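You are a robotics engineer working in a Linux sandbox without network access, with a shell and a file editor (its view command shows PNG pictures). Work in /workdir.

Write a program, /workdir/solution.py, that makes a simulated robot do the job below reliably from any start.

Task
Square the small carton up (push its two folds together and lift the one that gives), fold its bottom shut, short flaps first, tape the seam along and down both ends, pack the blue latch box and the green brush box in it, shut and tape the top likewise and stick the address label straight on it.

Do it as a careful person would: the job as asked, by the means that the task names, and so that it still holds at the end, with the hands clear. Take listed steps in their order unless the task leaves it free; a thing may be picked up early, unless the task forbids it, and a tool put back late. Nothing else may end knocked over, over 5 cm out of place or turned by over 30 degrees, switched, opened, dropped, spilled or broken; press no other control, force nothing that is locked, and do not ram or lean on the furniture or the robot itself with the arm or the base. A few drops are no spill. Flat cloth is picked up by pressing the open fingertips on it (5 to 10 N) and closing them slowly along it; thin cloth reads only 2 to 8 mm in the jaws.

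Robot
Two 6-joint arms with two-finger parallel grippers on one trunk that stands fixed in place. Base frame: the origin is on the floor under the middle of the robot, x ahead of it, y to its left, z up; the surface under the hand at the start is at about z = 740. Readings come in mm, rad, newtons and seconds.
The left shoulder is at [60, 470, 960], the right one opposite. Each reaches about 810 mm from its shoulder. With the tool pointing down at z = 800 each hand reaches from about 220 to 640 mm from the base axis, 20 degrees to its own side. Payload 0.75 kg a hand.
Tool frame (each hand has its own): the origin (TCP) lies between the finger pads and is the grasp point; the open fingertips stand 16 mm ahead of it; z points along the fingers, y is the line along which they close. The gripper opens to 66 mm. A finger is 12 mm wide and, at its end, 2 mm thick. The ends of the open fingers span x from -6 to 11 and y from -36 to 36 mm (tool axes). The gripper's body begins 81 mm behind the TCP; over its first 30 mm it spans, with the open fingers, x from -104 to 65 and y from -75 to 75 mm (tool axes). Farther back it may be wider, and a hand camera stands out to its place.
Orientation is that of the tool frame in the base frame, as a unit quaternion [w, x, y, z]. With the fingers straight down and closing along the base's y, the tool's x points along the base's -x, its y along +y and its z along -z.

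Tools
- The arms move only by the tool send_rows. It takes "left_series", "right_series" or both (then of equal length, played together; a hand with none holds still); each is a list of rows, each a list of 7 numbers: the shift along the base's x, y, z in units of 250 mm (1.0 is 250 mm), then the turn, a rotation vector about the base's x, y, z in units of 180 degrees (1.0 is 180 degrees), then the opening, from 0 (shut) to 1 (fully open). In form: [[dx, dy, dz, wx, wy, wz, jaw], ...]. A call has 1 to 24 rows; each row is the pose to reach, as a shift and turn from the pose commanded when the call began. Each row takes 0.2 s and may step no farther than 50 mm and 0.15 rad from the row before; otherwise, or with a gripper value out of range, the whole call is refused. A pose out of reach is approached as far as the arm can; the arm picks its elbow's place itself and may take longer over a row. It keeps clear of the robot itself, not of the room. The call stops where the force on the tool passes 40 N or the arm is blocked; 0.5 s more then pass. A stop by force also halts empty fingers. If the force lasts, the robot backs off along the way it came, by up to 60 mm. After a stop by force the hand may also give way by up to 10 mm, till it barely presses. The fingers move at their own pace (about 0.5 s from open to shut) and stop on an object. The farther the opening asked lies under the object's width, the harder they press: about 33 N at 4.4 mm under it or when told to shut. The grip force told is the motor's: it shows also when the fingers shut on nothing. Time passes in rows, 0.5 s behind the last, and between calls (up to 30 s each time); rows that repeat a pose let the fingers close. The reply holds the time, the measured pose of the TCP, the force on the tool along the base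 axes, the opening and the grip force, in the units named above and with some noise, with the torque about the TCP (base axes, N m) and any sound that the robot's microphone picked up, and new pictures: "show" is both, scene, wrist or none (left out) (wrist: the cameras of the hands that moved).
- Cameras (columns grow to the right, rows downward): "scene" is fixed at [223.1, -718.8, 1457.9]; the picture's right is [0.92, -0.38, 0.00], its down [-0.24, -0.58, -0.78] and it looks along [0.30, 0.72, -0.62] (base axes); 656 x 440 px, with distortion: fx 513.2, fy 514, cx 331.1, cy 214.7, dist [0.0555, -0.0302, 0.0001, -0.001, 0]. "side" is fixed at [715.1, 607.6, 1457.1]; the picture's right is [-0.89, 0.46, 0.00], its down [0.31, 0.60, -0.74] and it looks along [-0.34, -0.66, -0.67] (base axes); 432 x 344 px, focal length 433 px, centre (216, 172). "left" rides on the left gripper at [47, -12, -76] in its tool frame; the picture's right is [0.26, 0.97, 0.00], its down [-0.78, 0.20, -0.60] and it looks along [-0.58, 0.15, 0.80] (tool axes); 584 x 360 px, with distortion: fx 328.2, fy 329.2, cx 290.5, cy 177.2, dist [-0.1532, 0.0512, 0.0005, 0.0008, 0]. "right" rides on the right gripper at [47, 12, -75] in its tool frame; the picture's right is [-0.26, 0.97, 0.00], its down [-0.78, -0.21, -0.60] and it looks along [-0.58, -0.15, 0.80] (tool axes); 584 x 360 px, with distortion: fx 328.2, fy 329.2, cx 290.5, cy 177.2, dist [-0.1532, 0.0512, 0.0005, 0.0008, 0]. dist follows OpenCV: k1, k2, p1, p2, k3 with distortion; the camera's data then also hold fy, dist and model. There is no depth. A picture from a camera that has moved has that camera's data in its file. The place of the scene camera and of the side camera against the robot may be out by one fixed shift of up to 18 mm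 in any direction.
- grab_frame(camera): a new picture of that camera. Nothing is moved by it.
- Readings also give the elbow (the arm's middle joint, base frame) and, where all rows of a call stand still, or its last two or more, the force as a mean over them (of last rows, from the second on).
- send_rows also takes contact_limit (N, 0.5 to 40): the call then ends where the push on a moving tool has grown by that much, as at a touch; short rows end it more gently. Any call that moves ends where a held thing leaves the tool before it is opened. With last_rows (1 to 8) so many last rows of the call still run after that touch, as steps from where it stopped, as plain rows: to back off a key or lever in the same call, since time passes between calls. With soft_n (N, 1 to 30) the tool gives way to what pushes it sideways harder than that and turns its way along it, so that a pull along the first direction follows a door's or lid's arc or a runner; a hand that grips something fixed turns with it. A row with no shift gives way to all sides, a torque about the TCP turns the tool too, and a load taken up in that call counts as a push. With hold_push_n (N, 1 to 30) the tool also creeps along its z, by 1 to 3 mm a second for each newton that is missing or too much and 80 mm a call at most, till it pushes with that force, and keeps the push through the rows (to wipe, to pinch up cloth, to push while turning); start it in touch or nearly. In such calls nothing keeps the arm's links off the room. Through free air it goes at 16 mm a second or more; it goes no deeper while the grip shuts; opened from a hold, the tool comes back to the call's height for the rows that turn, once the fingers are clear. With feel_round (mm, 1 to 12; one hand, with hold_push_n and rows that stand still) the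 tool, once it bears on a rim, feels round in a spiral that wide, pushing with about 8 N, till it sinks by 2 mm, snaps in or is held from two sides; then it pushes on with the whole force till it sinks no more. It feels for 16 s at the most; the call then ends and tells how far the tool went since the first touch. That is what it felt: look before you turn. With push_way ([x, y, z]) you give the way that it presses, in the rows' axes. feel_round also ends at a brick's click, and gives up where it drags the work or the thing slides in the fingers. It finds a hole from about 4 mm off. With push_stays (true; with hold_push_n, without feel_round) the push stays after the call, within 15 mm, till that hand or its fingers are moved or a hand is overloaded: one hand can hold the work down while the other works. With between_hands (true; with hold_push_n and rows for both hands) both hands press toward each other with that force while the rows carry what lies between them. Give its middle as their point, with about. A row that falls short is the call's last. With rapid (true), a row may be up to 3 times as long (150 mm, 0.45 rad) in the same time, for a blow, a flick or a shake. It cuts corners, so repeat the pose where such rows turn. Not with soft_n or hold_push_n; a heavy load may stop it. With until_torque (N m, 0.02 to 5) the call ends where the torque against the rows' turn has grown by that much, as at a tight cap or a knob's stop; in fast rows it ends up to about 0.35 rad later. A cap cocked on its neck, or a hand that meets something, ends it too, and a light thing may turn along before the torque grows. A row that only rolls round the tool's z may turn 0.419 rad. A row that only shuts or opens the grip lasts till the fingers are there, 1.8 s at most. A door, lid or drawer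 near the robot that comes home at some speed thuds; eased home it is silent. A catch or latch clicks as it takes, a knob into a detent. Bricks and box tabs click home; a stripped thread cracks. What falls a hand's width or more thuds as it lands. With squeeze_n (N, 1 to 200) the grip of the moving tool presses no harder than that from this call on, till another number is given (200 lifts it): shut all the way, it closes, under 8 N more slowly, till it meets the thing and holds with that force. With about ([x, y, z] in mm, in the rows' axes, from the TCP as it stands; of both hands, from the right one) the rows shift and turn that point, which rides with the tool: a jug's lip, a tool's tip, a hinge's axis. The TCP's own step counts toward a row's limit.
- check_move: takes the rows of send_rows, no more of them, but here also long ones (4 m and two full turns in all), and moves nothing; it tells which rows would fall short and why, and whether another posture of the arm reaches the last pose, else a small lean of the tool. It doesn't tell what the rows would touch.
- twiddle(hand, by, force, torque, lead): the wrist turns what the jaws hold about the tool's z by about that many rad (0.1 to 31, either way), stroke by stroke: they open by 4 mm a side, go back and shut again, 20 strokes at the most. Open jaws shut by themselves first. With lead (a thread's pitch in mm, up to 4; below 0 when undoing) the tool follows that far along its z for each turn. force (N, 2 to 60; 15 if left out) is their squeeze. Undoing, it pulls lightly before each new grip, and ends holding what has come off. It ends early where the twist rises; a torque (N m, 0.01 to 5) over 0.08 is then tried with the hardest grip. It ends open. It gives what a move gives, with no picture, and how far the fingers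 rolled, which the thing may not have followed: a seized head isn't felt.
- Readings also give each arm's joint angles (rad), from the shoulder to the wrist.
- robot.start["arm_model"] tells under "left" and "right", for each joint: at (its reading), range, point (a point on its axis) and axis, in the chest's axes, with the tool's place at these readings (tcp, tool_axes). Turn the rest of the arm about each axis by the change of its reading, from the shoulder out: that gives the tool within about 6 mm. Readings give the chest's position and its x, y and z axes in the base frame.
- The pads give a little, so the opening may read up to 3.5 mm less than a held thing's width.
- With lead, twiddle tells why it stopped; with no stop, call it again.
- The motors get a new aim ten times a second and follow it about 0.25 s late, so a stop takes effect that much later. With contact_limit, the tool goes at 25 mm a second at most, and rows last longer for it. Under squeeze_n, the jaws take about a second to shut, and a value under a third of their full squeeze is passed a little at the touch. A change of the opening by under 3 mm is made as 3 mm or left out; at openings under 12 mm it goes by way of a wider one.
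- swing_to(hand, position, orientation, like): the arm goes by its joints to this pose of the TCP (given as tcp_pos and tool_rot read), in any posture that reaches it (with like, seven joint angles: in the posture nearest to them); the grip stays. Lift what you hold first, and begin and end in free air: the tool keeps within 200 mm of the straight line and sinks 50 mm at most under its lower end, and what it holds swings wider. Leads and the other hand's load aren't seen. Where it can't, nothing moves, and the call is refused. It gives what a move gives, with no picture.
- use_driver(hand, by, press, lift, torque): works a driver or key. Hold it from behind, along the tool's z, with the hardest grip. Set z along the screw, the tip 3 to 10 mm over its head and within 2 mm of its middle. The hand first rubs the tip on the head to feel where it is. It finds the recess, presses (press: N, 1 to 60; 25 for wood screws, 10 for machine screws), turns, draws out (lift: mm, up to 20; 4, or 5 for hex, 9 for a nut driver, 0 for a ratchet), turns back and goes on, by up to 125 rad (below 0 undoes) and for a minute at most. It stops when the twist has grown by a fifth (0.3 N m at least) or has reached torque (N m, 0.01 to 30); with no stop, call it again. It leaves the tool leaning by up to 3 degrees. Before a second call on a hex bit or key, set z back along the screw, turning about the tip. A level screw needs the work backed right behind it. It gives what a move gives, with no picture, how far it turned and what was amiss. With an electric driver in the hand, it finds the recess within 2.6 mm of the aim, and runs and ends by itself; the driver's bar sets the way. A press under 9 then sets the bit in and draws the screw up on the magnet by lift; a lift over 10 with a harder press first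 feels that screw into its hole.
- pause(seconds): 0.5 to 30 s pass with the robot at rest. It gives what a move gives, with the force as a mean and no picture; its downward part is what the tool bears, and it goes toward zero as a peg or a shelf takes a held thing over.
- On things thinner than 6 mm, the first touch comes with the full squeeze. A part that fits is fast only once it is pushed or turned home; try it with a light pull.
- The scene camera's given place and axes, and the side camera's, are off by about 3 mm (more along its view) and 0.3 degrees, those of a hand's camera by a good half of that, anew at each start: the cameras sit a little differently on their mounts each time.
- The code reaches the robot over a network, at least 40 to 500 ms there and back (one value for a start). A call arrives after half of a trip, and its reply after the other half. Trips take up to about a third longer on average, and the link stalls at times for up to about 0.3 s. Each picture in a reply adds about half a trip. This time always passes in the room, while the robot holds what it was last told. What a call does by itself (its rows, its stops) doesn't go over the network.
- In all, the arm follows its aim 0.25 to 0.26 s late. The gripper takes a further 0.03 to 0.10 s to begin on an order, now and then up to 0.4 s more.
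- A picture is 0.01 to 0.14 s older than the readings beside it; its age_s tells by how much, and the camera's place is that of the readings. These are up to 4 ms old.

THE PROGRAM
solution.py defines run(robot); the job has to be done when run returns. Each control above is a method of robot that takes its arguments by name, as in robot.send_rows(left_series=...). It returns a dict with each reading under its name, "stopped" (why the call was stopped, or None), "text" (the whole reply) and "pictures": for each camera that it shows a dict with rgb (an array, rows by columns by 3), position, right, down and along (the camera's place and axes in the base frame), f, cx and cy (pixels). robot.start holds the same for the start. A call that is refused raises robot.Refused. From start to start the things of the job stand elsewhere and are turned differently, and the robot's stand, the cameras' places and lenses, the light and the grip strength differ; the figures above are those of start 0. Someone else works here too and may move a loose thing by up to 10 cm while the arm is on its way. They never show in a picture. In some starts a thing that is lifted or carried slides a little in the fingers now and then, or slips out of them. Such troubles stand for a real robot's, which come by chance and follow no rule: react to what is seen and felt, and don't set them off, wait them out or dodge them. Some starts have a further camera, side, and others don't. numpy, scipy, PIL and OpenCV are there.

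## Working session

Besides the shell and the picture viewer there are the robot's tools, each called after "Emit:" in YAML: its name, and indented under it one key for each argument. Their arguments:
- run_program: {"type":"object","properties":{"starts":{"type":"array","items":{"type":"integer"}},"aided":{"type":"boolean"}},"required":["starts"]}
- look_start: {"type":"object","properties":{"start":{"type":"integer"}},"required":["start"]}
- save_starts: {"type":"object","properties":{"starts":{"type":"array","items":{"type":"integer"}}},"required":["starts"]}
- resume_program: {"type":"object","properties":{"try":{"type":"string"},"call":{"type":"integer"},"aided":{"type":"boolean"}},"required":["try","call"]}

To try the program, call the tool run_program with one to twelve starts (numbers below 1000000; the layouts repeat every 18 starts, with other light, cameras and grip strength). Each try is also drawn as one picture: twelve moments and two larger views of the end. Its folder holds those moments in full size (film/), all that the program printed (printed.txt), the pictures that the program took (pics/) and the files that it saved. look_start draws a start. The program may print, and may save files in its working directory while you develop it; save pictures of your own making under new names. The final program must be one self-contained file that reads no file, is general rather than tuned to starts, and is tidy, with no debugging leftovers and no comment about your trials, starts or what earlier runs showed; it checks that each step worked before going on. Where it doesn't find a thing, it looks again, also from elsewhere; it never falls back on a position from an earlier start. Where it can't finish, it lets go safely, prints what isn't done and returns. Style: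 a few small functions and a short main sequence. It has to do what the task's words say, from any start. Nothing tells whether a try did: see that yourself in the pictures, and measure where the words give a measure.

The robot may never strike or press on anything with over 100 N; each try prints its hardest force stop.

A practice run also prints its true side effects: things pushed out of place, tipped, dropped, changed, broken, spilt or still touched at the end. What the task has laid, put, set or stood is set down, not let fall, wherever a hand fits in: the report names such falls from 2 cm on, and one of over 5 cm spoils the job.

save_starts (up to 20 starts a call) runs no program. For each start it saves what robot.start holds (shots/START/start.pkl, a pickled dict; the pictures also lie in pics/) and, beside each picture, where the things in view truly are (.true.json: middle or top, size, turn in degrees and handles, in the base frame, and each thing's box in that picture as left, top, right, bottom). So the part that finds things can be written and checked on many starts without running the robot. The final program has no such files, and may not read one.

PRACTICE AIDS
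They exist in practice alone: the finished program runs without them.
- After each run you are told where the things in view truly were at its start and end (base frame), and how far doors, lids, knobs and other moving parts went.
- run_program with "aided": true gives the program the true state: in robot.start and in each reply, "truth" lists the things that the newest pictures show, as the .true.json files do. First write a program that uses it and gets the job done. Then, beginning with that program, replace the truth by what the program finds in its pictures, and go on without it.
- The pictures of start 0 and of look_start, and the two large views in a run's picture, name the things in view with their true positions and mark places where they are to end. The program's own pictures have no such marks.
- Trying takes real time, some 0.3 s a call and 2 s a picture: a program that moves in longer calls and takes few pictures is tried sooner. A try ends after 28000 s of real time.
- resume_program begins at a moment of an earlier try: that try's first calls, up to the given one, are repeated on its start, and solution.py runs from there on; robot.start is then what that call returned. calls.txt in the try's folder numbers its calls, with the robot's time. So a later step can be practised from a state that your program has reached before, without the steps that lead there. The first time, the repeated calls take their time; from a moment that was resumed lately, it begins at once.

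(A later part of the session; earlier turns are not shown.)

Emit:
run_program:
  starts: [0,1,2,3,4,5,7,9,10,13,14,17]
  aided: true

```text
start 0: the program ran to its end; ended at 130 s after 56 calls; force stops 0; side effects: none; picture: runs/044_start0/film.png
truly, at the start (base frame, mm): small carton middle [287.0, 16.0, 742.0], turned -87.0 degrees; blue latch box middle [537.0, 102.0, 760.0], turned -81.0 degrees; small carton inside top [242.0, 14.0, 818.0], turned -87.0 degrees; green brush box middle [317.0, 254.0, 756.0], turned -62.0 degrees; address label middle [548.0, 232.0, 815.0], turned -72.0 degrees; small carton left wall middle [285.0, 51.0, 748.0], turned to 2.0 degrees (shut 90.0, open 0.0); small carton back wall middle [295.0, -133.0, 751.0], turned to 178.0 degrees (shut 90.0, open 0.0); small carton front bottom flap middle [198.0, 11.0, 742.0], turned to 0.0 degrees (shut 90.0, open 0.0); small carton left bottom flap middle [200.0, 46.0, 748.0], turned to 0.0 degrees (shut 90.0, open 0.0); small carton back bottom flap middle [207.0, -139.0, 751.0], turned to 0.0 degrees (shut 90.0, open 0.0); small carton front top flap middle [375.0, 21.0, 742.0], turned to 0.0 degrees (shut 90.0, open 0.0); small carton left top flap middle [370.0, 56.0, 748.0], turned to 0.0 degrees (shut 90.0, open 0.0); small carton back top flap middle [384.0, -128.0, 751.0], turned to 0.0 degrees (shut 90.0, open 0.0); small carton right wall middle [297.0, -169.0, 744.0], turned to 2.0 degrees (shut 90.0, open 0.0); small carton right bottom flap middle [212.0, -173.0, 744.0], turned to -0.0 degrees (shut 90.0, open 0.0); small carton right top flap middle [382.0, -164.0, 744.0], turned to -0.0 degrees (shut 90.0, open 0.0)
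truly, at the end (base frame, mm): small carton middle [287.0, 16.0, 742.0], turned -87.0 degrees; blue latch box middle [537.0, 102.0, 760.0], turned -81.0 degrees; small carton inside top [242.0, 14.0, 818.0], turned -87.0 degrees; green brush box middle [317.0, 254.0, 756.0], turned -62.0 degrees; address label middle [548.0, 232.0, 815.0], turned -72.0 degrees; yellow tape gun middle [421.0, -468.0, 769.0], turned 34.0 degrees; small carton right wall middle [297.0, -169.0, 744.0], turned to 2.0 degrees (shut 90.0, open 0.0); small carton right bottom flap middle [212.0, -173.0, 744.0], turned to -0.0 degrees (shut 90.0, open 0.0); small carton right top flap middle [382.0, -164.0, 744.0], turned to -0.0 degrees (shut 90.0, open 0.0); small carton back wall middle [295.0, -133.0, 751.0], turned to 178.0 degrees (shut 90.0, open 0.0); small carton back bottom flap middle [207.0, -139.0, 751.0], turned to 0.0 degrees (shut 90.0, open 0.0); small carton back top flap middle [384.0, -128.0, 751.0], turned to 0.0 degrees (shut 90.0, open 0.0); label feeder middle [573.0, 240.0, 777.0], turned -72.0 degrees; small carton left top flap middle [370.0, 56.0, 748.0], turned to 0.0 degrees (shut 90.0, open 0.0); small carton left wall middle [285.0, 51.0, 748.0], turned to 2.0 degrees (shut 90.0, open 0.0); small carton left bottom flap middle [200.0, 46.0, 748.0], turned to 0.0 degrees (shut 90.0, open 0.0)
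truly, parts that move: small carton left wall turns from 90 (shut) to 0 (open) degrees: 2 at the start, 2 to 2 on the way, 2 at the end; small carton back wall turns from 90 (shut) to 0 (open) degrees: 178 at the start, 178 to 178 on the way, 178 at the end; small carton front bottom flap turns from 90 (shut) to 0 (open) degrees: 0 at the start, 0 to 0 on the way, 0 at the end; small carton left bottom flap turns from 90 (shut) to 0 (open) degrees: 0 at the start, 0 to 0 on the way, 0 at the end; small carton back bottom flap turns from 90 (shut) to 0 (open) degrees: 0 at the start, 0 to 0 on the way, 0 at the end; small carton front top flap turns from 90 (shut) to 0 (open) degrees: 0 at the start, 0 to 0 on the way, 0 at the end; small carton left top flap turns from 90 (shut) to 0 (open) degrees: 0 at the start, 0 to 0 on the way, 0 at the end; small carton back top flap turns from 90 (shut) to 0 (open) degrees: 0 at the start, 0 to 0 on the way, 0 at the end

start 1: the program ran to its end; ended at 140 s after 54 calls; force stops 0; side effects: none; picture: runs/044_start1/film.png
truly, at the start (base frame, mm): small carton middle [438.0, -84.0, 742.0], turned -119.0 degrees; blue latch box middle [360.0, 152.0, 760.0], turned 55.0 degrees; small carton inside top [399.0, -62.0, 818.0], turned -119.0 degrees; green brush box middle [539.0, 93.0, 756.0], turned 82.0 degrees; address label middle [484.0, 229.0, 815.0], turned -72.0 degrees; label feeder middle [509.0, 237.0, 777.0], turned -72.0 degrees; small carton left bottom flap middle [381.0, -12.0, 748.0], turned to 0.0 degrees (shut 90.0, open 0.0); small carton back bottom flap middle [288.0, -172.0, 751.0], turned to 0.0 degrees (shut 90.0, open 0.0); small carton front bottom flap middle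 [361.0, -41.0, 742.0], turned to 0.0 degrees (shut 90.0, open 0.0); small carton right bottom flap middle [275.0, -205.0, 744.0], turned to -0.0 degrees (shut 90.0, open 0.0); small carton left wall middle [455.0, -53.0, 748.0], turned to 2.0 degrees (shut 90.0, open 0.0); small carton back wall middle [366.0, -215.0, 751.0], turned to 178.0 degrees (shut 90.0, open 0.0); small carton right wall middle [349.0, -246.0, 744.0], turned to 2.0 degrees (shut 90.0, open 0.0); small carton back top flap middle [444.0, -258.0, 751.0], turned to 0.0 degrees (shut 90.0, open 0.0); small carton left top flap middle [530.0, -94.0, 748.0], turned to 0.0 degrees (shut 90.0, open 0.0); small carton right top flap middle [423.0, -287.0, 744.0], turned to -0.0 degrees (shut 90.0, open 0.0)
truly, at the end (base frame, mm): small carton middle [438.0, -84.0, 742.0], turned -119.0 degrees; blue latch box middle [360.0, 152.0, 760.0], turned 55.0 degrees; small carton inside top [399.0, -62.0, 818.0], turned -119.0 degrees; green brush box middle [539.0, 93.0, 756.0], turned 82.0 degrees; address label middle [484.0, 229.0, 815.0], turned -72.0 degrees; small carton right wall middle [349.0, -246.0, 744.0], turned to 2.0 degrees (shut 90.0, open 0.0); small carton right top flap middle [423.0, -287.0, 744.0], turned to -0.0 degrees (shut 90.0, open 0.0); small carton back wall middle [366.0, -215.0, 751.0], turned to 178.0 degrees (shut 90.0, open 0.0); small carton back top flap middle [444.0, -258.0, 751.0], turned to 0.0 degrees (shut 90.0, open 0.0); small carton right bottom flap middle [275.0, -205.0, 744.0], turned to -0.0 degrees (shut 90.0, open 0.0); small carton back bottom flap middle [288.0, -172.0, 751.0], turned to 0.0 degrees (shut 90.0, open 0.0); yellow tape gun middle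 [457.0, -512.0, 769.0], turned -6.0 degrees; label feeder middle [509.0, 237.0, 777.0], turned -72.0 degrees; small carton front top flap middle [516.0, -127.0, 742.0], turned to 0.0 degrees (shut 90.0, open 0.0); small carton front bottom flap middle [361.0, -41.0, 742.0], turned to 0.0 degrees (shut 90.0, open 0.0); small carton left wall middle [455.0, -53.0, 748.0], turned to 2.0 degrees (shut 90.0, open 0.0)
truly, parts that move: small carton left bottom flap turns from 90 (shut) to 0 (open) degrees: 0 at the start, 0 to 0 on the way, 0 at the end; small carton back bottom flap turns from 90 (shut) to 0 (open) degrees: 0 at the start, 0 to 0 on the way, 0 at the end; small carton front bottom flap turns from 90 (shut) to 0 (open) degrees: 0 at the start, 0 to 0 on the way, 0 at the end; small carton right bottom flap turns from 90 (shut) to 0 (open) degrees: -0 at the start, -0 to -0 on the way, -0 at the end; small carton left wall turns from 90 (shut) to 0 (open) degrees: 2 at the start, 2 to 2 on the way, 2 at the end; small carton back wall turns from 90 (shut) to 0 (open) degrees: 178 at the start, 178 to 178 on the way, 178 at the end; small carton right wall turns from 90 (shut) to 0 (open) degrees: 2 at the start, 2 to 2 on the way, 2 at the end; small carton back top flap turns from 90 (shut) to 0 (open) degrees: 0 at the start, 0 to 0 on the way, 0 at the end

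start 2: the program ran to its end; ended at 154 s after 58 calls; force stops 0; side effects: none; picture: runs/044_start2/film.png
truly, at the start (base frame, mm): small carton middle [437.0, -281.0, 742.0], turned -90.0 degrees; blue latch box middle [279.0, -82.0, 760.0], turned -36.0 degrees; small carton inside top [393.0, -281.0, 818.0], turned -90.0 degrees; green brush box middle [351.0, 115.0, 756.0], turned 119.0 degrees; address label middle [537.0, -43.0, 815.0], turned -59.0 degrees; small carton back bottom flap middle [349.0, -431.0, 751.0], turned to 0.0 degrees (shut 90.0, open 0.0); label feeder middle [559.0, -30.0, 777.0], turned -59.0 degrees; small carton front bottom flap middle [349.0, -281.0, 742.0], turned to 0.0 degrees (shut 90.0, open 0.0); small carton left bottom flap middle [352.0, -246.0, 748.0], turned to 0.0 degrees (shut 90.0, open 0.0); small carton right bottom flap middle [353.0, -466.0, 744.0], turned to -0.0 degrees (shut 90.0, open 0.0); small carton back wall middle [438.0, -431.0, 751.0], turned to 178.0 degrees (shut 90.0, open 0.0); small carton left wall middle [437.0, -246.0, 748.0], turned to 2.0 degrees (shut 90.0, open 0.0); small carton right wall middle [438.0, -466.0, 744.0], turned to 2.0 degrees (shut 90.0, open 0.0); small carton back top flap middle [527.0, -430.0, 751.0], turned to 0.0 degrees (shut 90.0, open 0.0); small carton front top flap middle [526.0, -280.0, 742.0], turned to 0.0 degrees (shut 90.0, open 0.0); small carton left top flap middle [522.0, -245.0, 748.0], turned to 0.0 degrees (shut 90.0, open 0.0)
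truly, at the end (base frame, mm): small carton middle [437.0, -281.0, 742.0], turned -90.0 degrees; blue latch box middle [279.0, -82.0, 760.0], turned -36.0 degrees; small carton inside top [393.0, -281.0, 818.0], turned -90.0 degrees; green brush box middle [351.0, 115.0, 756.0], turned 119.0 degrees; address label middle [537.0, -43.0, 815.0], turned -59.0 degrees; small carton back bottom flap middle [349.0, -431.0, 751.0], turned to 0.0 degrees (shut 90.0, open 0.0); small carton front bottom flap middle [349.0, -281.0, 742.0], turned to 0.0 degrees (shut 90.0, open 0.0); small carton right bottom flap middle [353.0, -466.0, 744.0], turned to -0.0 degrees (shut 90.0, open 0.0); small carton left bottom flap middle [352.0, -246.0, 748.0], turned to 0.0 degrees (shut 90.0, open 0.0); small carton back wall middle [438.0, -431.0, 751.0], turned to 178.0 degrees (shut 90.0, open 0.0); small carton right wall middle [438.0, -466.0, 744.0], turned to 2.0 degrees (shut 90.0, open 0.0); small carton left wall middle [437.0, -246.0, 748.0], turned to 2.0 degrees (shut 90.0, open 0.0); small carton back top flap middle [527.0, -430.0, 751.0], turned to 0.0 degrees (shut 90.0, open 0.0); small carton right top flap middle [523.0, -465.0, 744.0], turned to -0.0 degrees (shut 90.0, open 0.0); small carton front top flap middle [526.0, -280.0, 742.0], turned to 0.0 degrees (shut 90.0, open 0.0); small carton left top flap middle [522.0, -245.0, 748.0], turned to 0.0 degrees (shut 90.0, open 0.0)
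truly, parts that move: small carton back bottom flap turns from 90 (shut) to 0 (open) degrees: 0 at the start, 0 to 0 on the way, 0 at the end; small carton front bottom flap turns from 90 (shut) to 0 (open) degrees: 0 at the start, 0 to 0 on the way, 0 at the end; small carton left bottom flap turns from 90 (shut) to 0 (open) degrees: 0 at the start, 0 to 0 on the way, 0 at the end; small carton right bottom flap turns from 90 (shut) to 0 (open) degrees: -0 at the start, -0 to -0 on the way, -0 at the end; small carton back wall turns from 90 (shut) to 0 (open) degrees: 178 at the start, 178 to 178 on the way, 178 at the end; small carton left wall turns from 90 (shut) to 0 (open) degrees: 2 at the start, 2 to 2 on the way, 2 at the end; small carton right wall turns from 90 (shut) to 0 (open) degrees: 2 at the start, 2 to 2 on the way, 2 at the end; small carton back top flap turns from 90 (shut) to 0 (open) degrees: 0 at the start, 0 to 0 on the way, 0 at the end

start 3: the program ran to its end; ended at 137 s after 58 calls; force stops 0; side effects: none; picture: runs/044_start3/film.png
truly, at the start (base frame, mm): small carton middle [392.0, -154.0, 742.0], turned -72.0 degrees; blue latch box middle [308.0, 186.0, 760.0], turned 28.0 degrees; small carton inside top [350.0, -168.0, 818.0], turned -72.0 degrees; green brush box middle [290.0, 360.0, 756.0], turned -15.0 degrees; address label middle [469.0, 243.0, 815.0], turned -83.0 degrees; small carton left bottom flap middle [301.0, -148.0, 748.0], turned to 0.0 degrees (shut 90.0, open 0.0); small carton left wall middle [381.0, -121.0, 748.0], turned to 2.0 degrees (shut 90.0, open 0.0); small carton front bottom flap middle [308.0, -182.0, 742.0], turned to 0.0 degrees (shut 90.0, open 0.0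); small carton left top flap middle [462.0, -94.0, 748.0], turned to 0.0 degrees (shut 90.0, open 0.0); small carton front top flap middle [477.0, -126.0, 742.0], turned to 0.0 degrees (shut 90.0, open 0.0); small carton back bottom flap middle [355.0, -324.0, 751.0], turned to 0.0 degrees (shut 90.0, open 0.0); small carton back wall middle [440.0, -296.0, 751.0], turned to 178.0 degrees (shut 90.0, open 0.0); small carton back top flap middle [524.0, -268.0, 751.0], turned to 0.0 degrees (shut 90.0, open 0.0); label feeder middle [495.0, 246.0, 777.0], turned -83.0 degrees; carton leaflet middle [703.0, -119.0, 873.0], turned -95.0 degrees
truly, at the end (base frame, mm): blue latch box middle [308.0, 186.0, 760.0], turned 28.0 degrees; small carton inside top [350.0, -168.0, 818.0], turned -72.0 degrees; green brush box middle [290.0, 360.0, 756.0], turned -15.0 degrees; address label middle [469.0, 243.0, 815.0], turned -83.0 degrees; small carton back bottom flap middle [355.0, -324.0, 751.0], turned to 0.0 degrees (shut 90.0, open 0.0); small carton back wall middle [440.0, -296.0, 751.0], turned to 178.0 degrees (shut 90.0, open 0.0); label feeder middle [495.0, 246.0, 777.0], turned -83.0 degrees; small carton front bottom flap middle [308.0, -182.0, 742.0], turned to 0.0 degrees (shut 90.0, open 0.0); yellow tape gun middle [464.0, -497.0, 769.0], turned 3.0 degrees; small carton left bottom flap middle [301.0, -148.0, 748.0], turned to 0.0 degrees (shut 90.0, open 0.0); small carton back top flap middle [524.0, -268.0, 751.0], turned to 0.0 degrees (shut 90.0, open 0.0); small carton left wall middle [381.0, -121.0, 748.0], turned to 2.0 degrees (shut 90.0, open 0.0); small carton front top flap middle [477.0, -126.0, 742.0], turned to 0.0 degrees (shut 90.0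, open 0.0); small carton left top flap middle [462.0, -94.0, 748.0], turned to 0.0 degrees (shut 90.0, open 0.0)
truly, parts that move: small carton left bottom flap turns from 90 (shut) to 0 (open) degrees: 0 at the start, 0 to 0 on the way, 0 at the end; small carton left wall turns from 90 (shut) to 0 (open) degrees: 2 at the start, 2 to 2 on the way, 2 at the end; small carton front bottom flap turns from 90 (shut) to 0 (open) degrees: 0 at the start, 0 to 0 on the way, 0 at the end; small carton left top flap turns from 90 (shut) to 0 (open) degrees: 0 at the start, 0 to 0 on the way, 0 at the end; small carton front top flap turns from 90 (shut) to 0 (open) degrees: 0 at the start, 0 to 0 on the way, 0 at the end; small carton back bottom flap turns from 90 (shut) to 0 (open) degrees: 0 at the start, 0 to 0 on the way, 0 at the end; small carton back wall turns from 90 (shut) to 0 (open) degrees: 178 at the start, 178 to 178 on the way, 178 at the end; small carton back top flap turns from 90 (shut) to 0 (open) degrees: 0 at the start, 0 to 0 on the way, 0 at the end

start 4: the program ran to its end; ended at 144 s after 57 calls; force stops 0; side effects: none; picture: runs/044_start4/film.png
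truly, at the start (base frame, mm): small carton middle [553.0, -235.0, 742.0], turned -115.0 degrees; blue latch box middle [407.0, -3.0, 760.0], turned 99.0 degrees; small carton inside top [512.0, -216.0, 818.0], turned -115.0 degrees; green brush box middle [372.0, 112.0, 756.0], turned 62.0 degrees; address label middle [562.0, 137.0, 815.0], turned -95.0 degrees; small carton back bottom flap middle [409.0, -334.0, 751.0], turned to 0.0 degrees (shut 90.0, open 0.0); small carton front bottom flap middle [472.0, -198.0, 742.0], turned to 0.0 degrees (shut 90.0, open 0.0); small carton left bottom flap middle [490.0, -167.0, 748.0], turned to 0.0 degrees (shut 90.0, open 0.0); small carton right bottom flap middle [398.0, -367.0, 744.0], turned to -0.0 degrees (shut 90.0, open 0.0); small carton back wall middle [490.0, -371.0, 751.0], turned to 178.0 degrees (shut 90.0, open 0.0); small carton left wall middle [567.0, -203.0, 748.0], turned to 2.0 degrees (shut 90.0, open 0.0); small carton right wall middle [475.0, -403.0, 744.0], turned to 2.0 degrees (shut 90.0, open 0.0); label feeder middle [588.0, 135.0, 777.0], turned -95.0 degrees; small carton back top flap middle [570.0, -408.0, 751.0], turned to 0.0 degrees (shut 90.0, open 0.0); small carton front top flap middle [633.0, -272.0, 742.0], turned to 0.0 degrees (shut 90.0, open 0.0); small carton left top flap middle [644.0, -239.0, 748.0], turned to 0.0 degrees (shut 90.0, open 0.0)
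truly, at the end (base frame, mm): small carton middle [553.0, -235.0, 742.0], turned -115.0 degrees; blue latch box middle [407.0, -3.0, 760.0], turned 99.0 degrees; small carton inside top [512.0, -216.0, 818.0], turned -115.0 degrees; green brush box middle [372.0, 112.0, 756.0], turned 62.0 degrees; address label middle [562.0, 137.0, 815.0], turned -95.0 degrees; small carton right bottom flap middle [398.0, -367.0, 744.0], turned to -0.0 degrees (shut 90.0, open 0.0); small carton back bottom flap middle [409.0, -334.0, 751.0], turned to 0.0 degrees (shut 90.0, open 0.0); small carton right wall middle [475.0, -403.0, 744.0], turned to 2.0 degrees (shut 90.0, open 0.0); small carton back wall middle [490.0, -371.0, 751.0], turned to 178.0 degrees (shut 90.0, open 0.0); small carton front bottom flap middle [472.0, -198.0, 742.0], turned to 0.0 degrees (shut 90.0, open 0.0); small carton right top flap middle [552.0, -439.0, 744.0], turned to -0.0 degrees (shut 90.0, open 0.0); small carton back top flap middle [570.0, -408.0, 751.0], turned to 0.0 degrees (shut 90.0, open 0.0); small carton left bottom flap middle [490.0, -167.0, 748.0], turned to 0.0 degrees (shut 90.0, open 0.0); small carton left wall middle [567.0, -203.0, 748.0], turned to 2.0 degrees (shut 90.0, open 0.0); yellow tape gun middle [517.0, -631.0, 769.0], turned 21.0 degrees; small carton front top flap middle [633.0, -272.0, 742.0], turned to 0.0 degrees (shut 90.0, open 0.0)
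truly, parts that move: small carton back bottom flap turns from 90 (shut) to 0 (open) degrees: 0 at the start, 0 to 0 on the way, 0 at the end; small carton front bottom flap turns from 90 (shut) to 0 (open) degrees: 0 at the start, 0 to 0 on the way, 0 at the end; small carton left bottom flap turns from 90 (shut) to 0 (open) degrees: 0 at the start, 0 to 0 on the way, 0 at the end; small carton right bottom flap turns from 90 (shut) to 0 (open) degrees: -0 at the start, -0 to -0 on the way, -0 at the end; small carton back wall turns from 90 (shut) to 0 (open) degrees: 178 at the start, 178 to 178 on the way, 178 at the end; small carton left wall turns from 90 (shut) to 0 (open) degrees: 2 at the start, 2 to 2 on the way, 2 at the end; small carton right wall turns from 90 (shut) to 0 (open) degrees: 2 at the start, 2 to 2 on the way, 2 at the end; small carton back top flap turns from 90 (shut) to 0 (open) degrees: 0 at the start, 0 to 0 on the way, 0 at the end

start 5: the program ran to its end; ended at 141 s after 58 calls; force stops 0; side effects: none; picture: runs/044_start5/film.png
truly, at the start (base frame, mm): small carton middle [435.0, -81.0, 742.0], turned -98.0 degrees; blue latch box middle [351.0, 107.0, 760.0], turned 63.0 degrees; small carton inside top [391.0, -75.0, 818.0], turned -98.0 degrees; green brush box middle [364.0, 261.0, 756.0], turned 37.0 degrees; address label middle [586.0, 214.0, 815.0], turned -84.0 degrees; small carton front bottom flap middle [347.0, -69.0, 742.0], turned to 0.0 degrees (shut 90.0, open 0.0); small carton left bottom flap middle [355.0, -35.0, 748.0], turned to 0.0 degrees (shut 90.0, open 0.0); small carton back bottom flap middle [326.0, -218.0, 751.0], turned to 0.0 degrees (shut 90.0, open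 0.0); small carton left wall middle [440.0, -47.0, 748.0], turned to 2.0 degrees (shut 90.0, open 0.0); small carton back wall middle [414.0, -230.0, 751.0], turned to 178.0 degrees (shut 90.0, open 0.0); small carton right bottom flap middle [325.0, -253.0, 744.0], turned to -0.0 degrees (shut 90.0, open 0.0); small carton right wall middle [409.0, -265.0, 744.0], turned to 2.0 degrees (shut 90.0, open 0.0); small carton left top flap middle [524.0, -58.0, 748.0], turned to 0.0 degrees (shut 90.0, open 0.0); small carton front top flap middle [523.0, -94.0, 742.0], turned to 0.0 degrees (shut 90.0, open 0.0); small carton back top flap middle [502.0, -242.0, 751.0], turned to 0.0 degrees (shut 90.0, open 0.0); small carton right top flap middle [493.0, -276.0, 744.0], turned to -0.0 degrees (shut 90.0, open 0.0)
truly, at the end (base frame, mm): small carton middle [435.0, -81.0, 742.0], turned -98.0 degrees; blue latch box middle [351.0, 107.0, 760.0], turned 63.0 degrees; small carton inside top [391.0, -75.0, 818.0], turned -98.0 degrees; green brush box middle [364.0, 261.0, 756.0], turned 37.0 degrees; address label middle [586.0, 214.0, 815.0], turned -84.0 degrees; small carton right bottom flap middle [325.0, -253.0, 744.0], turned to -0.0 degrees (shut 90.0, open 0.0); small carton back bottom flap middle [326.0, -218.0, 751.0], turned to 0.0 degrees (shut 90.0, open 0.0); small carton right wall middle [409.0, -265.0, 744.0], turned to 2.0 degrees (shut 90.0, open 0.0); small carton back wall middle [414.0, -230.0, 751.0], turned to 178.0 degrees (shut 90.0, open 0.0); small carton right top flap middle [493.0, -276.0, 744.0], turned to -0.0 degrees (shut 90.0, open 0.0); small carton back top flap middle [502.0, -242.0, 751.0], turned to 0.0 degrees (shut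 90.0, open 0.0); yellow tape gun middle [529.0, -467.0, 769.0], turned 5.0 degrees; small carton front bottom flap middle [347.0, -69.0, 742.0], turned to 0.0 degrees (shut 90.0, open 0.0); label feeder middle [611.0, 216.0, 777.0], turned -84.0 degrees; small carton left bottom flap middle [355.0, -35.0, 748.0], turned to 0.0 degrees (shut 90.0, open 0.0); small carton left wall middle [440.0, -47.0, 748.0], turned to 2.0 degrees (shut 90.0, open 0.0)
truly, parts that move: small carton front bottom flap turns from 90 (shut) to 0 (open) degrees: 0 at the start, 0 to 0 on the way, 0 at the end; small carton left bottom flap turns from 90 (shut) to 0 (open) degrees: 0 at the start, 0 to 0 on the way, 0 at the end; small carton back bottom flap turns from 90 (shut) to 0 (open) degrees: 0 at the start, 0 to 0 on the way, 0 at the end; small carton left wall turns from 90 (shut) to 0 (open) degrees: 2 at the start, 2 to 2 on the way, 2 at the end; small carton back wall turns from 90 (shut) to 0 (open) degrees: 178 at the start, 178 to 178 on the way, 178 at the end; small carton right bottom flap turns from 90 (shut) to 0 (open) degrees: -0 at the start, -0 to -0 on the way, -0 at the end; small carton right wall turns from 90 (shut) to 0 (open) degrees: 2 at the start, 2 to 2 on the way, 2 at the end; small carton left top flap turns from 90 (shut) to 0 (open) degrees: 0 at the start, 0 to 0 on the way, 0 at the end

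start 7: the program ran to its end; ended at 133 s after 56 calls; force stops 0; side effects: none; picture: runs/044_start7/film.png
truly, at the start (base frame, mm): small carton middle [344.0, -228.0, 742.0], turned -85.0 degrees; blue latch box middle [321.0, -30.0, 760.0], turned 138.0 degrees; small carton inside top [300.0, -232.0, 818.0], turned -85.0 degrees; green brush box middle [317.0, 107.0, 756.0], turned 147.0 degrees; address label middle [446.0, 72.0, 815.0], turned -103.0 degrees; small carton back top flap middle [445.0, -370.0, 751.0], turned to 0.0 degrees (shut 90.0, open 0.0); small carton back wall middle [356.0, -377.0, 751.0], turned to 178.0 degrees (shut 90.0, open 0.0); small carton right wall middle [359.0, -413.0, 744.0], turned to 2.0 degrees (shut 90.0, open 0.0); small carton back bottom flap middle [268.0, -385.0, 751.0], turned to 0.0 degrees (shut 90.0, open 0.0); small carton right bottom flap middle [274.0, -419.0, 744.0], turned to -0.0 degrees (shut 90.0, open 0.0); small carton front top flap middle [433.0, -221.0, 742.0], turned to 0.0 degrees (shut 90.0, open 0.0); label feeder middle [472.0, 67.0, 777.0], turned -103.0 degrees; yellow tape gun middle [404.0, -572.0, 769.0], turned 28.0 degrees; small carton left top flap middle [426.0, -186.0, 748.0], turned to 0.0 degrees (shut 90.0, open 0.0); small carton left wall middle [341.0, -193.0, 748.0], turned to 2.0 degrees (shut 90.0, open 0.0); small carton left bottom flap middle [257.0, -200.0, 748.0], turned to 0.0 degrees (shut 90.0, open 0.0)
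truly, at the end (base frame, mm): small carton middle [344.0, -228.0, 742.0], turned -85.0 degrees; blue latch box middle [321.0, -30.0, 760.0], turned 138.0 degrees; small carton inside top [300.0, -232.0, 818.0], turned -85.0 degrees; green brush box middle [317.0, 107.0, 756.0], turned 147.0 degrees; address label middle [446.0, 72.0, 815.0], turned -103.0 degrees; small carton back bottom flap middle [268.0, -385.0, 751.0], turned to 0.0 degrees (shut 90.0, open 0.0); small carton back wall middle [356.0, -377.0, 751.0], turned to 178.0 degrees (shut 90.0, open 0.0); small carton right bottom flap middle [274.0, -419.0, 744.0], turned to -0.0 degrees (shut 90.0, open 0.0); small carton right wall middle [359.0, -413.0, 744.0], turned to 2.0 degrees (shut 90.0, open 0.0); small carton back top flap middle [445.0, -370.0, 751.0], turned to 0.0 degrees (shut 90.0, open 0.0); small carton front bottom flap middle [256.0, -235.0, 742.0], turned to 0.0 degrees (shut 90.0, open 0.0); small carton left bottom flap middle [257.0, -200.0, 748.0], turned to 0.0 degrees (shut 90.0, open 0.0); small carton left wall middle [341.0, -193.0, 748.0], turned to 2.0 degrees (shut 90.0, open 0.0); yellow tape gun middle [404.0, -572.0, 769.0], turned 28.0 degrees; small carton front top flap middle [433.0, -221.0, 742.0], turned to 0.0 degrees (shut 90.0, open 0.0); small carton left top flap middle [426.0, -186.0, 748.0], turned to 0.0 degrees (shut 90.0, open 0.0)
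truly, parts that move: small carton back top flap turns from 90 (shut) to 0 (open) degrees: 0 at the start, 0 to 0 on the way, 0 at the end; small carton back wall turns from 90 (shut) to 0 (open) degrees: 178 at the start, 178 to 178 on the way, 178 at the end; small carton right wall turns from 90 (shut) to 0 (open) degrees: 2 at the start, 2 to 2 on the way, 2 at the end; small carton back bottom flap turns from 90 (shut) to 0 (open) degrees: 0 at the start, 0 to 0 on the way, 0 at the end; small carton right bottom flap turns from 90 (shut) to 0 (open) degrees: -0 at the start, -0 to -0 on the way, -0 at the end; small carton front top flap turns from 90 (shut) to 0 (open) degrees: 0 at the start, 0 to 0 on the way, 0 at the end; small carton left top flap turns from 90 (shut) to 0 (open) degrees: 0 at the start, 0 to 0 on the way, 0 at the end; small carton left wall turns from 90 (shut) to 0 (open) degrees: 2 at the start, 2 to 2 on the way, 2 at the end

start 9: the program ran to its end; ended at 142 s after 55 calls; force stops 0; side effects: none; picture: runs/044_start9/film.png
truly, at the start (base frame, mm): blue latch box middle [340.0, -35.0, 760.0], turned -87.0 degrees; small carton inside top [500.0, -158.0, 818.0], turned -91.0 degrees; green brush box middle [430.0, 59.0, 756.0], turned 145.0 degrees; address label middle [579.0, 115.0, 815.0], turned -65.0 degrees; small carton back bottom flap middle [453.0, -307.0, 751.0], turned to 0.0 degrees (shut 90.0, open 0.0); small carton right bottom flap middle [456.0, -342.0, 744.0], turned to -0.0 degrees (shut 90.0, open 0.0); small carton front bottom flap middle [456.0, -157.0, 742.0], turned to 0.0 degrees (shut 90.0, open 0.0); label feeder middle [603.0, 126.0, 777.0], turned -65.0 degrees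; small carton left bottom flap middle [461.0, -122.0, 748.0], turned to 0.0 degrees (shut 90.0, open 0.0); small carton back wall middle [542.0, -309.0, 751.0], turned to 178.0 degrees (shut 90.0, open 0.0); small carton right wall middle [541.0, -344.0, 744.0], turned to 2.0 degrees (shut 90.0, open 0.0); small carton left wall middle [546.0, -124.0, 748.0], turned to 2.0 degrees (shut 90.0, open 0.0); small carton back top flap middle [631.0, -311.0, 751.0], turned to 0.0 degrees (shut 90.0, open 0.0); small carton right top flap middle [626.0, -346.0, 744.0], turned to -0.0 degrees (shut 90.0, open 0.0); small carton front top flap middle [634.0, -161.0, 742.0], turned to 0.0 degrees (shut 90.0, open 0.0); small carton left top flap middle [630.0, -125.0, 748.0], turned to 0.0 degrees (shut 90.0, open 0.0)
truly, at the end (base frame, mm): blue latch box middle [340.0, -35.0, 760.0], turned -87.0 degrees; small carton inside top [500.0, -158.0, 818.0], turned -91.0 degrees; green brush box middle [430.0, 59.0, 756.0], turned 145.0 degrees; address label middle [579.0, 115.0, 815.0], turned -65.0 degrees; small carton back bottom flap middle [453.0, -307.0, 751.0], turned to 0.0 degrees (shut 90.0, open 0.0); small carton right bottom flap middle [456.0, -342.0, 744.0], turned to -0.0 degrees (shut 90.0, open 0.0); small carton back wall middle [542.0, -309.0, 751.0], turned to 178.0 degrees (shut 90.0, open 0.0); small carton right wall middle [541.0, -344.0, 744.0], turned to 2.0 degrees (shut 90.0, open 0.0); yellow tape gun middle [498.0, -549.0, 769.0], turned -8.0 degrees; small carton front bottom flap middle [456.0, -157.0, 742.0], turned to 0.0 degrees (shut 90.0, open 0.0); small carton left bottom flap middle [461.0, -122.0, 748.0], turned to 0.0 degrees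 (shut 90.0, open 0.0); small carton right top flap middle [626.0, -346.0, 744.0], turned to -0.0 degrees (shut 90.0, open 0.0); small carton back top flap middle [631.0, -311.0, 751.0], turned to 0.0 degrees (shut 90.0, open 0.0); small carton left wall middle [546.0, -124.0, 748.0], turned to 2.0 degrees (shut 90.0, open 0.0)
truly, parts that move: small carton back bottom flap turns from 90 (shut) to 0 (open) degrees: 0 at the start, 0 to 0 on the way, 0 at the end; small carton right bottom flap turns from 90 (shut) to 0 (open) degrees: -0 at the start, -0 to -0 on the way, -0 at the end; small carton front bottom flap turns from 90 (shut) to 0 (open) degrees: 0 at the start, 0 to 0 on the way, 0 at the end; small carton left bottom flap turns from 90 (shut) to 0 (open) degrees: 0 at the start, 0 to 0 on the way, 0 at the end; small carton back wall turns from 90 (shut) to 0 (open) degrees: 178 at the start, 178 to 178 on the way, 178 at the end; small carton right wall turns from 90 (shut) to 0 (open) degrees: 2 at the start, 2 to 2 on the way, 2 at the end; small carton left wall turns from 90 (shut) to 0 (open) degrees: 2 at the start, 2 to 2 on the way, 2 at the end; small carton back top flap turns from 90 (shut) to 0 (open) degrees: 0 at the start, 0 to 0 on the way, 0 at the end

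start 10: the program ran to its end; ended at 148 s after 57 calls; force stops 0; side effects: none; picture: runs/044_start10/film.png
truly, at the start (base frame, mm): small carton middle [513.0, -249.0, 742.0], turned -102.0 degrees; blue latch box middle [389.0, -13.0, 760.0], turned -90.0 degrees; small carton inside top [469.0, -239.0, 818.0], turned -102.0 degrees; green brush box middle [334.0, 149.0, 756.0], turned -67.0 degrees; address label middle [535.0, 50.0, 815.0], turned -120.0 degrees; small carton back bottom flap middle [394.0, -376.0, 751.0], turned to 0.0 degrees (shut 90.0, open 0.0); small carton back wall middle [481.0, -395.0, 751.0], turned to 178.0 degrees (shut 90.0, open 0.0); small carton front bottom flap middle [426.0, -230.0, 742.0], turned to 0.0 degrees (shut 90.0, open 0.0); small carton left bottom flap middle [437.0, -196.0, 748.0], turned to 0.0 degrees (shut 90.0, open 0.0); small carton left wall middle [520.0, -214.0, 748.0], turned to 2.0 degrees (shut 90.0, open 0.0); small carton back top flap middle [568.0, -414.0, 751.0], turned to 0.0 degrees (shut 90.0, open 0.0); small carton front top flap middle [599.0, -267.0, 742.0], turned to 0.0 degrees (shut 90.0, open 0.0); small carton left top flap middle [603.0, -232.0, 748.0], turned to 0.0 degrees (shut 90.0, open 0.0); carton leaflet middle [767.0, -304.0, 873.0], turned -105.0 degrees; label feeder middle [558.0, 37.0, 777.0], turned -120.0 degrees; yellow tape gun middle [584.0, -654.0, 769.0], turned -11.0 degrees
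truly, at the end (base frame, mm): small carton middle [513.0, -249.0, 742.0], turned -102.0 degrees; blue latch box middle [389.0, -13.0, 760.0], turned -90.0 degrees; small carton inside top [469.0, -239.0, 818.0], turned -102.0 degrees; green brush box middle [334.0, 149.0, 756.0], turned -67.0 degrees; address label middle [535.0, 50.0, 815.0], turned -120.0 degrees; small carton back bottom flap middle [394.0, -376.0, 751.0], turned to 0.0 degrees (shut 90.0, open 0.0); small carton back wall middle [481.0, -395.0, 751.0], turned to 178.0 degrees (shut 90.0, open 0.0); small carton front bottom flap middle [426.0, -230.0, 742.0], turned to 0.0 degrees (shut 90.0, open 0.0); small carton left bottom flap middle [437.0, -196.0, 748.0], turned to 0.0 degrees (shut 90.0, open 0.0); small carton back top flap middle [568.0, -414.0, 751.0], turned to 0.0 degrees (shut 90.0, open 0.0); small carton left wall middle [520.0, -214.0, 748.0], turned to 2.0 degrees (shut 90.0, open 0.0); small carton front top flap middle [599.0, -267.0, 742.0], turned to 0.0 degrees (shut 90.0, open 0.0); small carton left top flap middle [603.0, -232.0, 748.0], turned to 0.0 degrees (shut 90.0, open 0.0)
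truly, parts that move: small carton back bottom flap turns from 90 (shut) to 0 (open) degrees: 0 at the start, 0 to 0 on the way, 0 at the end; small carton back wall turns from 90 (shut) to 0 (open) degrees: 178 at the start, 178 to 178 on the way, 178 at the end; small carton front bottom flap turns from 90 (shut) to 0 (open) degrees: 0 at the start, 0 to 0 on the way, 0 at the end; small carton left bottom flap turns from 90 (shut) to 0 (open) degrees: 0 at the start, 0 to 0 on the way, 0 at the end; small carton left wall turns from 90 (shut) to 0 (open) degrees: 2 at the start, 2 to 2 on the way, 2 at the end; small carton back top flap turns from 90 (shut) to 0 (open) degrees: 0 at the start, 0 to 0 on the way, 0 at the end; small carton front top flap turns from 90 (shut) to 0 (open) degrees: 0 at the start, 0 to 0 on the way, 0 at the end; small carton left top flap turns from 90 (shut) to 0 (open) degrees: 0 at the start, 0 to 0 on the way, 0 at the end

start 13: the program ran to its end; ended at 144 s after 56 calls; force stops 0; side effects: none; picture: runs/044_start13/film.png
truly, at the start (base frame, mm): small carton middle [445.0, -55.0, 742.0], turned -90.0 degrees; blue latch box middle [562.0, 100.0, 760.0], turned -76.0 degrees; small carton inside top [400.0, -55.0, 818.0], turned -90.0 degrees; green brush box middle [321.0, 248.0, 756.0], turned -106.0 degrees; address label middle [550.0, 220.0, 815.0], turned -90.0 degrees; label feeder middle [576.0, 220.0, 777.0], turned -90.0 degrees; small carton back bottom flap middle [356.0, -205.0, 751.0], turned to 0.0 degrees (shut 90.0, open 0.0); small carton front bottom flap middle [356.0, -55.0, 742.0], turned to 0.0 degrees (shut 90.0, open 0.0); small carton left bottom flap middle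 [360.0, -20.0, 748.0], turned to 0.0 degrees (shut 90.0, open 0.0); small carton left wall middle [445.0, -20.0, 748.0], turned to 2.0 degrees (shut 90.0, open 0.0); small carton back wall middle [445.0, -205.0, 751.0], turned to 178.0 degrees (shut 90.0, open 0.0); small carton left top flap middle [530.0, -20.0, 748.0], turned to 0.0 degrees (shut 90.0, open 0.0); small carton back top flap middle [534.0, -205.0, 751.0], turned to 0.0 degrees (shut 90.0, open 0.0); small carton front top flap middle [534.0, -55.0, 742.0], turned to 0.0 degrees (shut 90.0, open 0.0)
truly, at the end (base frame, mm): small carton middle [445.0, -55.0, 742.0], turned -90.0 degrees; blue latch box middle [562.0, 100.0, 760.0], turned -76.0 degrees; small carton inside top [400.0, -55.0, 818.0], turned -90.0 degrees; green brush box middle [321.0, 248.0, 756.0], turned -106.0 degrees; address label middle [550.0, 220.0, 815.0], turned -90.0 degrees; small carton right bottom flap middle [360.0, -240.0, 744.0], turned to -0.0 degrees (shut 90.0, open 0.0); yellow tape gun middle [459.0, -476.0, 769.0], turned 10.0 degrees; small carton back bottom flap middle [356.0, -205.0, 751.0], turned to 0.0 degrees (shut 90.0, open 0.0); small carton right wall middle [445.0, -240.0, 744.0], turned to 2.0 degrees (shut 90.0, open 0.0); small carton back wall middle [445.0, -205.0, 751.0], turned to 178.0 degrees (shut 90.0, open 0.0); small carton right top flap middle [530.0, -240.0, 744.0], turned to -0.0 degrees (shut 90.0, open 0.0); small carton back top flap middle [534.0, -205.0, 751.0], turned to 0.0 degrees (shut 90.0, open 0.0); label feeder middle [576.0, 220.0, 777.0], turned -90.0 degrees; small carton front bottom flap middle [356.0, -55.0, 742.0], turned to 0.0 degrees (shut 90.0, open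 0.0); small carton left bottom flap middle [360.0, -20.0, 748.0], turned to 0.0 degrees (shut 90.0, open 0.0)
truly, parts that move: small carton back bottom flap turns from 90 (shut) to 0 (open) degrees: 0 at the start, 0 to 0 on the way, 0 at the end; small carton front bottom flap turns from 90 (shut) to 0 (open) degrees: 0 at the start, 0 to 0 on the way, 0 at the end; small carton left bottom flap turns from 90 (shut) to 0 (open) degrees: 0 at the start, 0 to 0 on the way, 0 at the end; small carton left wall turns from 90 (shut) to 0 (open) degrees: 2 at the start, 2 to 2 on the way, 2 at the end; small carton back wall turns from 90 (shut) to 0 (open) degrees: 178 at the start, 178 to 178 on the way, 178 at the end; small carton left top flap turns from 90 (shut) to 0 (open) degrees: 0 at the start, 0 to 0 on the way, 0 at the end; small carton back top flap turns from 90 (shut) to 0 (open) degrees: 0 at the start, 0 to 0 on the way, 0 at the end; small carton front top flap turns from 90 (shut) to 0 (open) degrees: 0 at the start, 0 to 0 on the way, 0 at the end

start 14: the program ran to its end; ended at 141 s after 58 calls; force stops 0; side effects: none; picture: runs/044_start14/film.png
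truly, at the start (base frame, mm): small carton middle [407.0, -192.0, 742.0], turned -63.0 degrees; blue latch box middle [315.0, 27.0, 760.0], turned -166.0 degrees; small carton inside top [367.0, -213.0, 818.0], turned -63.0 degrees; green brush box middle [440.0, 23.0, 756.0], turned -16.0 degrees; address label middle [573.0, 47.0, 815.0], turned -113.0 degrees; small carton back wall middle [475.0, -325.0, 751.0], turned to 178.0 degrees (shut 90.0, open 0.0); small carton right wall middle [492.0, -357.0, 744.0], turned to 2.0 degrees (shut 90.0, open 0.0); small carton back bottom flap middle [396.0, -366.0, 751.0], turned to 0.0 degrees (shut 90.0, open 0.0); small carton back top flap middle [554.0, -285.0, 751.0], turned to 0.0 degrees (shut 90.0, open 0.0); small carton right bottom flap middle [416.0, -396.0, 744.0], turned to -0.0 degrees (shut 90.0, open 0.0); yellow tape gun middle [520.0, -548.0, 769.0], turned 21.0 degrees; small carton front bottom flap middle [328.0, -233.0, 742.0], turned to 0.0 degrees (shut 90.0, open 0.0); small carton front top flap middle [486.0, -151.0, 742.0], turned to 0.0 degrees (shut 90.0, open 0.0); small carton left wall middle [391.0, -161.0, 748.0], turned to 2.0 degrees (shut 90.0, open 0.0); small carton left bottom flap middle [315.0, -200.0, 748.0], turned to 0.0 degrees (shut 90.0, open 0.0); small carton left top flap middle [466.0, -122.0, 748.0], turned to 0.0 degrees (shut 90.0, open 0.0)
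truly, at the end (base frame, mm): small carton middle [407.0, -192.0, 742.0], turned -63.0 degrees; blue latch box middle [315.0, 27.0, 760.0], turned -166.0 degrees; small carton inside top [367.0, -213.0, 818.0], turned -63.0 degrees; green brush box middle [440.0, 23.0, 756.0], turned -16.0 degrees; address label middle [573.0, 47.0, 815.0], turned -113.0 degrees; small carton back bottom flap middle [396.0, -366.0, 751.0], turned to 0.0 degrees (shut 90.0, open 0.0); small carton right bottom flap middle [416.0, -396.0, 744.0], turned to -0.0 degrees (shut 90.0, open 0.0); small carton front bottom flap middle [328.0, -233.0, 742.0], turned to 0.0 degrees (shut 90.0, open 0.0); small carton left bottom flap middle [315.0, -200.0, 748.0], turned to 0.0 degrees (shut 90.0, open 0.0); small carton back wall middle [475.0, -325.0, 751.0], turned to 178.0 degrees (shut 90.0, open 0.0); small carton right wall middle [492.0, -357.0, 744.0], turned to 2.0 degrees (shut 90.0, open 0.0); small carton left wall middle [391.0, -161.0, 748.0], turned to 2.0 degrees (shut 90.0, open 0.0); small carton back top flap middle [554.0, -285.0, 751.0], turned to 0.0 degrees (shut 90.0, open 0.0); yellow tape gun middle [520.0, -548.0, 769.0], turned 21.0 degrees; small carton front top flap middle [486.0, -151.0, 742.0], turned to 0.0 degrees (shut 90.0, open 0.0); small carton left top flap middle [466.0, -122.0, 748.0], turned to 0.0 degrees (shut 90.0, open 0.0)
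truly, parts that move: small carton back wall turns from 90 (shut) to 0 (open) degrees: 178 at the start, 178 to 178 on the way, 178 at the end; small carton right wall turns from 90 (shut) to 0 (open) degrees: 2 at the start, 2 to 2 on the way, 2 at the end; small carton back bottom flap turns from 90 (shut) to 0 (open) degrees: 0 at the start, 0 to 0 on the way, 0 at the end; small carton back top flap turns from 90 (shut) to 0 (open) degrees: 0 at the start, 0 to 0 on the way, 0 at the end; small carton right bottom flap turns from 90 (shut) to 0 (open) degrees: -0 at the start, -0 to -0 on the way, -0 at the end; small carton front bottom flap turns from 90 (shut) to 0 (open) degrees: 0 at the start, 0 to 0 on the way, 0 at the end; small carton front top flap turns from 90 (shut) to 0 (open) degrees: 0 at the start, 0 to 0 on the way, 0 at the end; small carton left wall turns from 90 (shut) to 0 (open) degrees: 2 at the start, 2 to 2 on the way, 2 at the end

start 17: the program ran to its end; ended at 139 s after 59 calls; force stops 0; side effects: none; picture: runs/044_start17/film.png
truly, at the start (base frame, mm): small carton middle [400.0, -125.0, 742.0], turned -77.0 degrees; blue latch box middle [422.0, 107.0, 760.0], turned 121.0 degrees; small carton inside top [357.0, -135.0, 818.0], turned -77.0 degrees; green brush box middle [515.0, 225.0, 756.0], turned -126.0 degrees; address label middle [633.0, 80.0, 815.0], turned -127.0 degrees; small carton left bottom flap middle [309.0, -110.0, 748.0], turned to 0.0 degrees (shut 90.0, open 0.0); small carton front bottom flap middle [314.0, -145.0, 742.0], turned to 0.0 degrees (shut 90.0, open 0.0); small carton left wall middle [392.0, -90.0, 748.0], turned to 2.0 degrees (shut 90.0, open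 0.0); small carton back bottom flap middle [348.0, -291.0, 751.0], turned to 0.0 degrees (shut 90.0, open 0.0); small carton back wall middle [435.0, -270.0, 751.0], turned to 178.0 degrees (shut 90.0, open 0.0); small carton left top flap middle [475.0, -71.0, 748.0], turned to 0.0 degrees (shut 90.0, open 0.0); small carton right bottom flap middle [360.0, -324.0, 744.0], turned to -0.0 degrees (shut 90.0, open 0.0); small carton front top flap middle [487.0, -104.0, 742.0], turned to 0.0 degrees (shut 90.0, open 0.0); small carton right wall middle [443.0, -305.0, 744.0], turned to 2.0 degrees (shut 90.0, open 0.0); small carton back top flap middle [521.0, -250.0, 751.0], turned to 0.0 degrees (shut 90.0, open 0.0); label feeder middle [654.0, 64.0, 777.0], turned -127.0 degrees
truly, at the end (base frame, mm): small carton middle [400.0, -125.0, 742.0], turned -77.0 degrees; blue latch box middle [422.0, 107.0, 760.0], turned 121.0 degrees; small carton inside top [357.0, -135.0, 818.0], turned -77.0 degrees; green brush box middle [515.0, 225.0, 756.0], turned -126.0 degrees; address label middle [633.0, 80.0, 815.0], turned -127.0 degrees; small carton back bottom flap middle [348.0, -291.0, 751.0], turned to 0.0 degrees (shut 90.0, open 0.0); small carton right bottom flap middle [360.0, -324.0, 744.0], turned to -0.0 degrees (shut 90.0, open 0.0); small carton right wall middle [443.0, -305.0, 744.0], turned to 2.0 degrees (shut 90.0, open 0.0); small carton back wall middle [435.0, -270.0, 751.0], turned to 178.0 degrees (shut 90.0, open 0.0); small carton front bottom flap middle [314.0, -145.0, 742.0], turned to 0.0 degrees (shut 90.0, open 0.0); small carton right top flap middle [525.0, -285.0, 744.0], turned to -0.0 degrees (shut 90.0, open 0.0); small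 carton back top flap middle [521.0, -250.0, 751.0], turned to 0.0 degrees (shut 90.0, open 0.0); yellow tape gun middle [520.0, -511.0, 769.0], turned 22.0 degrees; small carton left bottom flap middle [309.0, -110.0, 748.0], turned to 0.0 degrees (shut 90.0, open 0.0); small carton left wall middle [392.0, -90.0, 748.0], turned to 2.0 degrees (shut 90.0, open 0.0); small carton front top flap middle [487.0, -104.0, 742.0], turned to 0.0 degrees (shut 90.0, open 0.0)
truly, parts that move: small carton left bottom flap turns from 90 (shut) to 0 (open) degrees: 0 at the start, 0 to 0 on the way, 0 at the end; small carton front bottom flap turns from 90 (shut) to 0 (open) degrees: 0 at the start, 0 to 0 on the way, 0 at the end; small carton left wall turns from 90 (shut) to 0 (open) degrees: 2 at the start, 2 to 2 on the way, 2 at the end; small carton back bottom flap turns from 90 (shut) to 0 (open) degrees: 0 at the start, 0 to 0 on the way, 0 at the end; small carton back wall turns from 90 (shut) to 0 (open) degrees: 178 at the start, 178 to 178 on the way, 178 at the end; small carton left top flap turns from 90 (shut) to 0 (open) degrees: 0 at the start, 0 to 0 on the way, 0 at the end; small carton right bottom flap turns from 90 (shut) to 0 (open) degrees: -0 at the start, -0 to -0 on the way, -0 at the end; small carton front top flap turns from 90 (shut) to 0 (open) degrees: 0 at the start, 0 to 0 on the way, 0 at the end
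```

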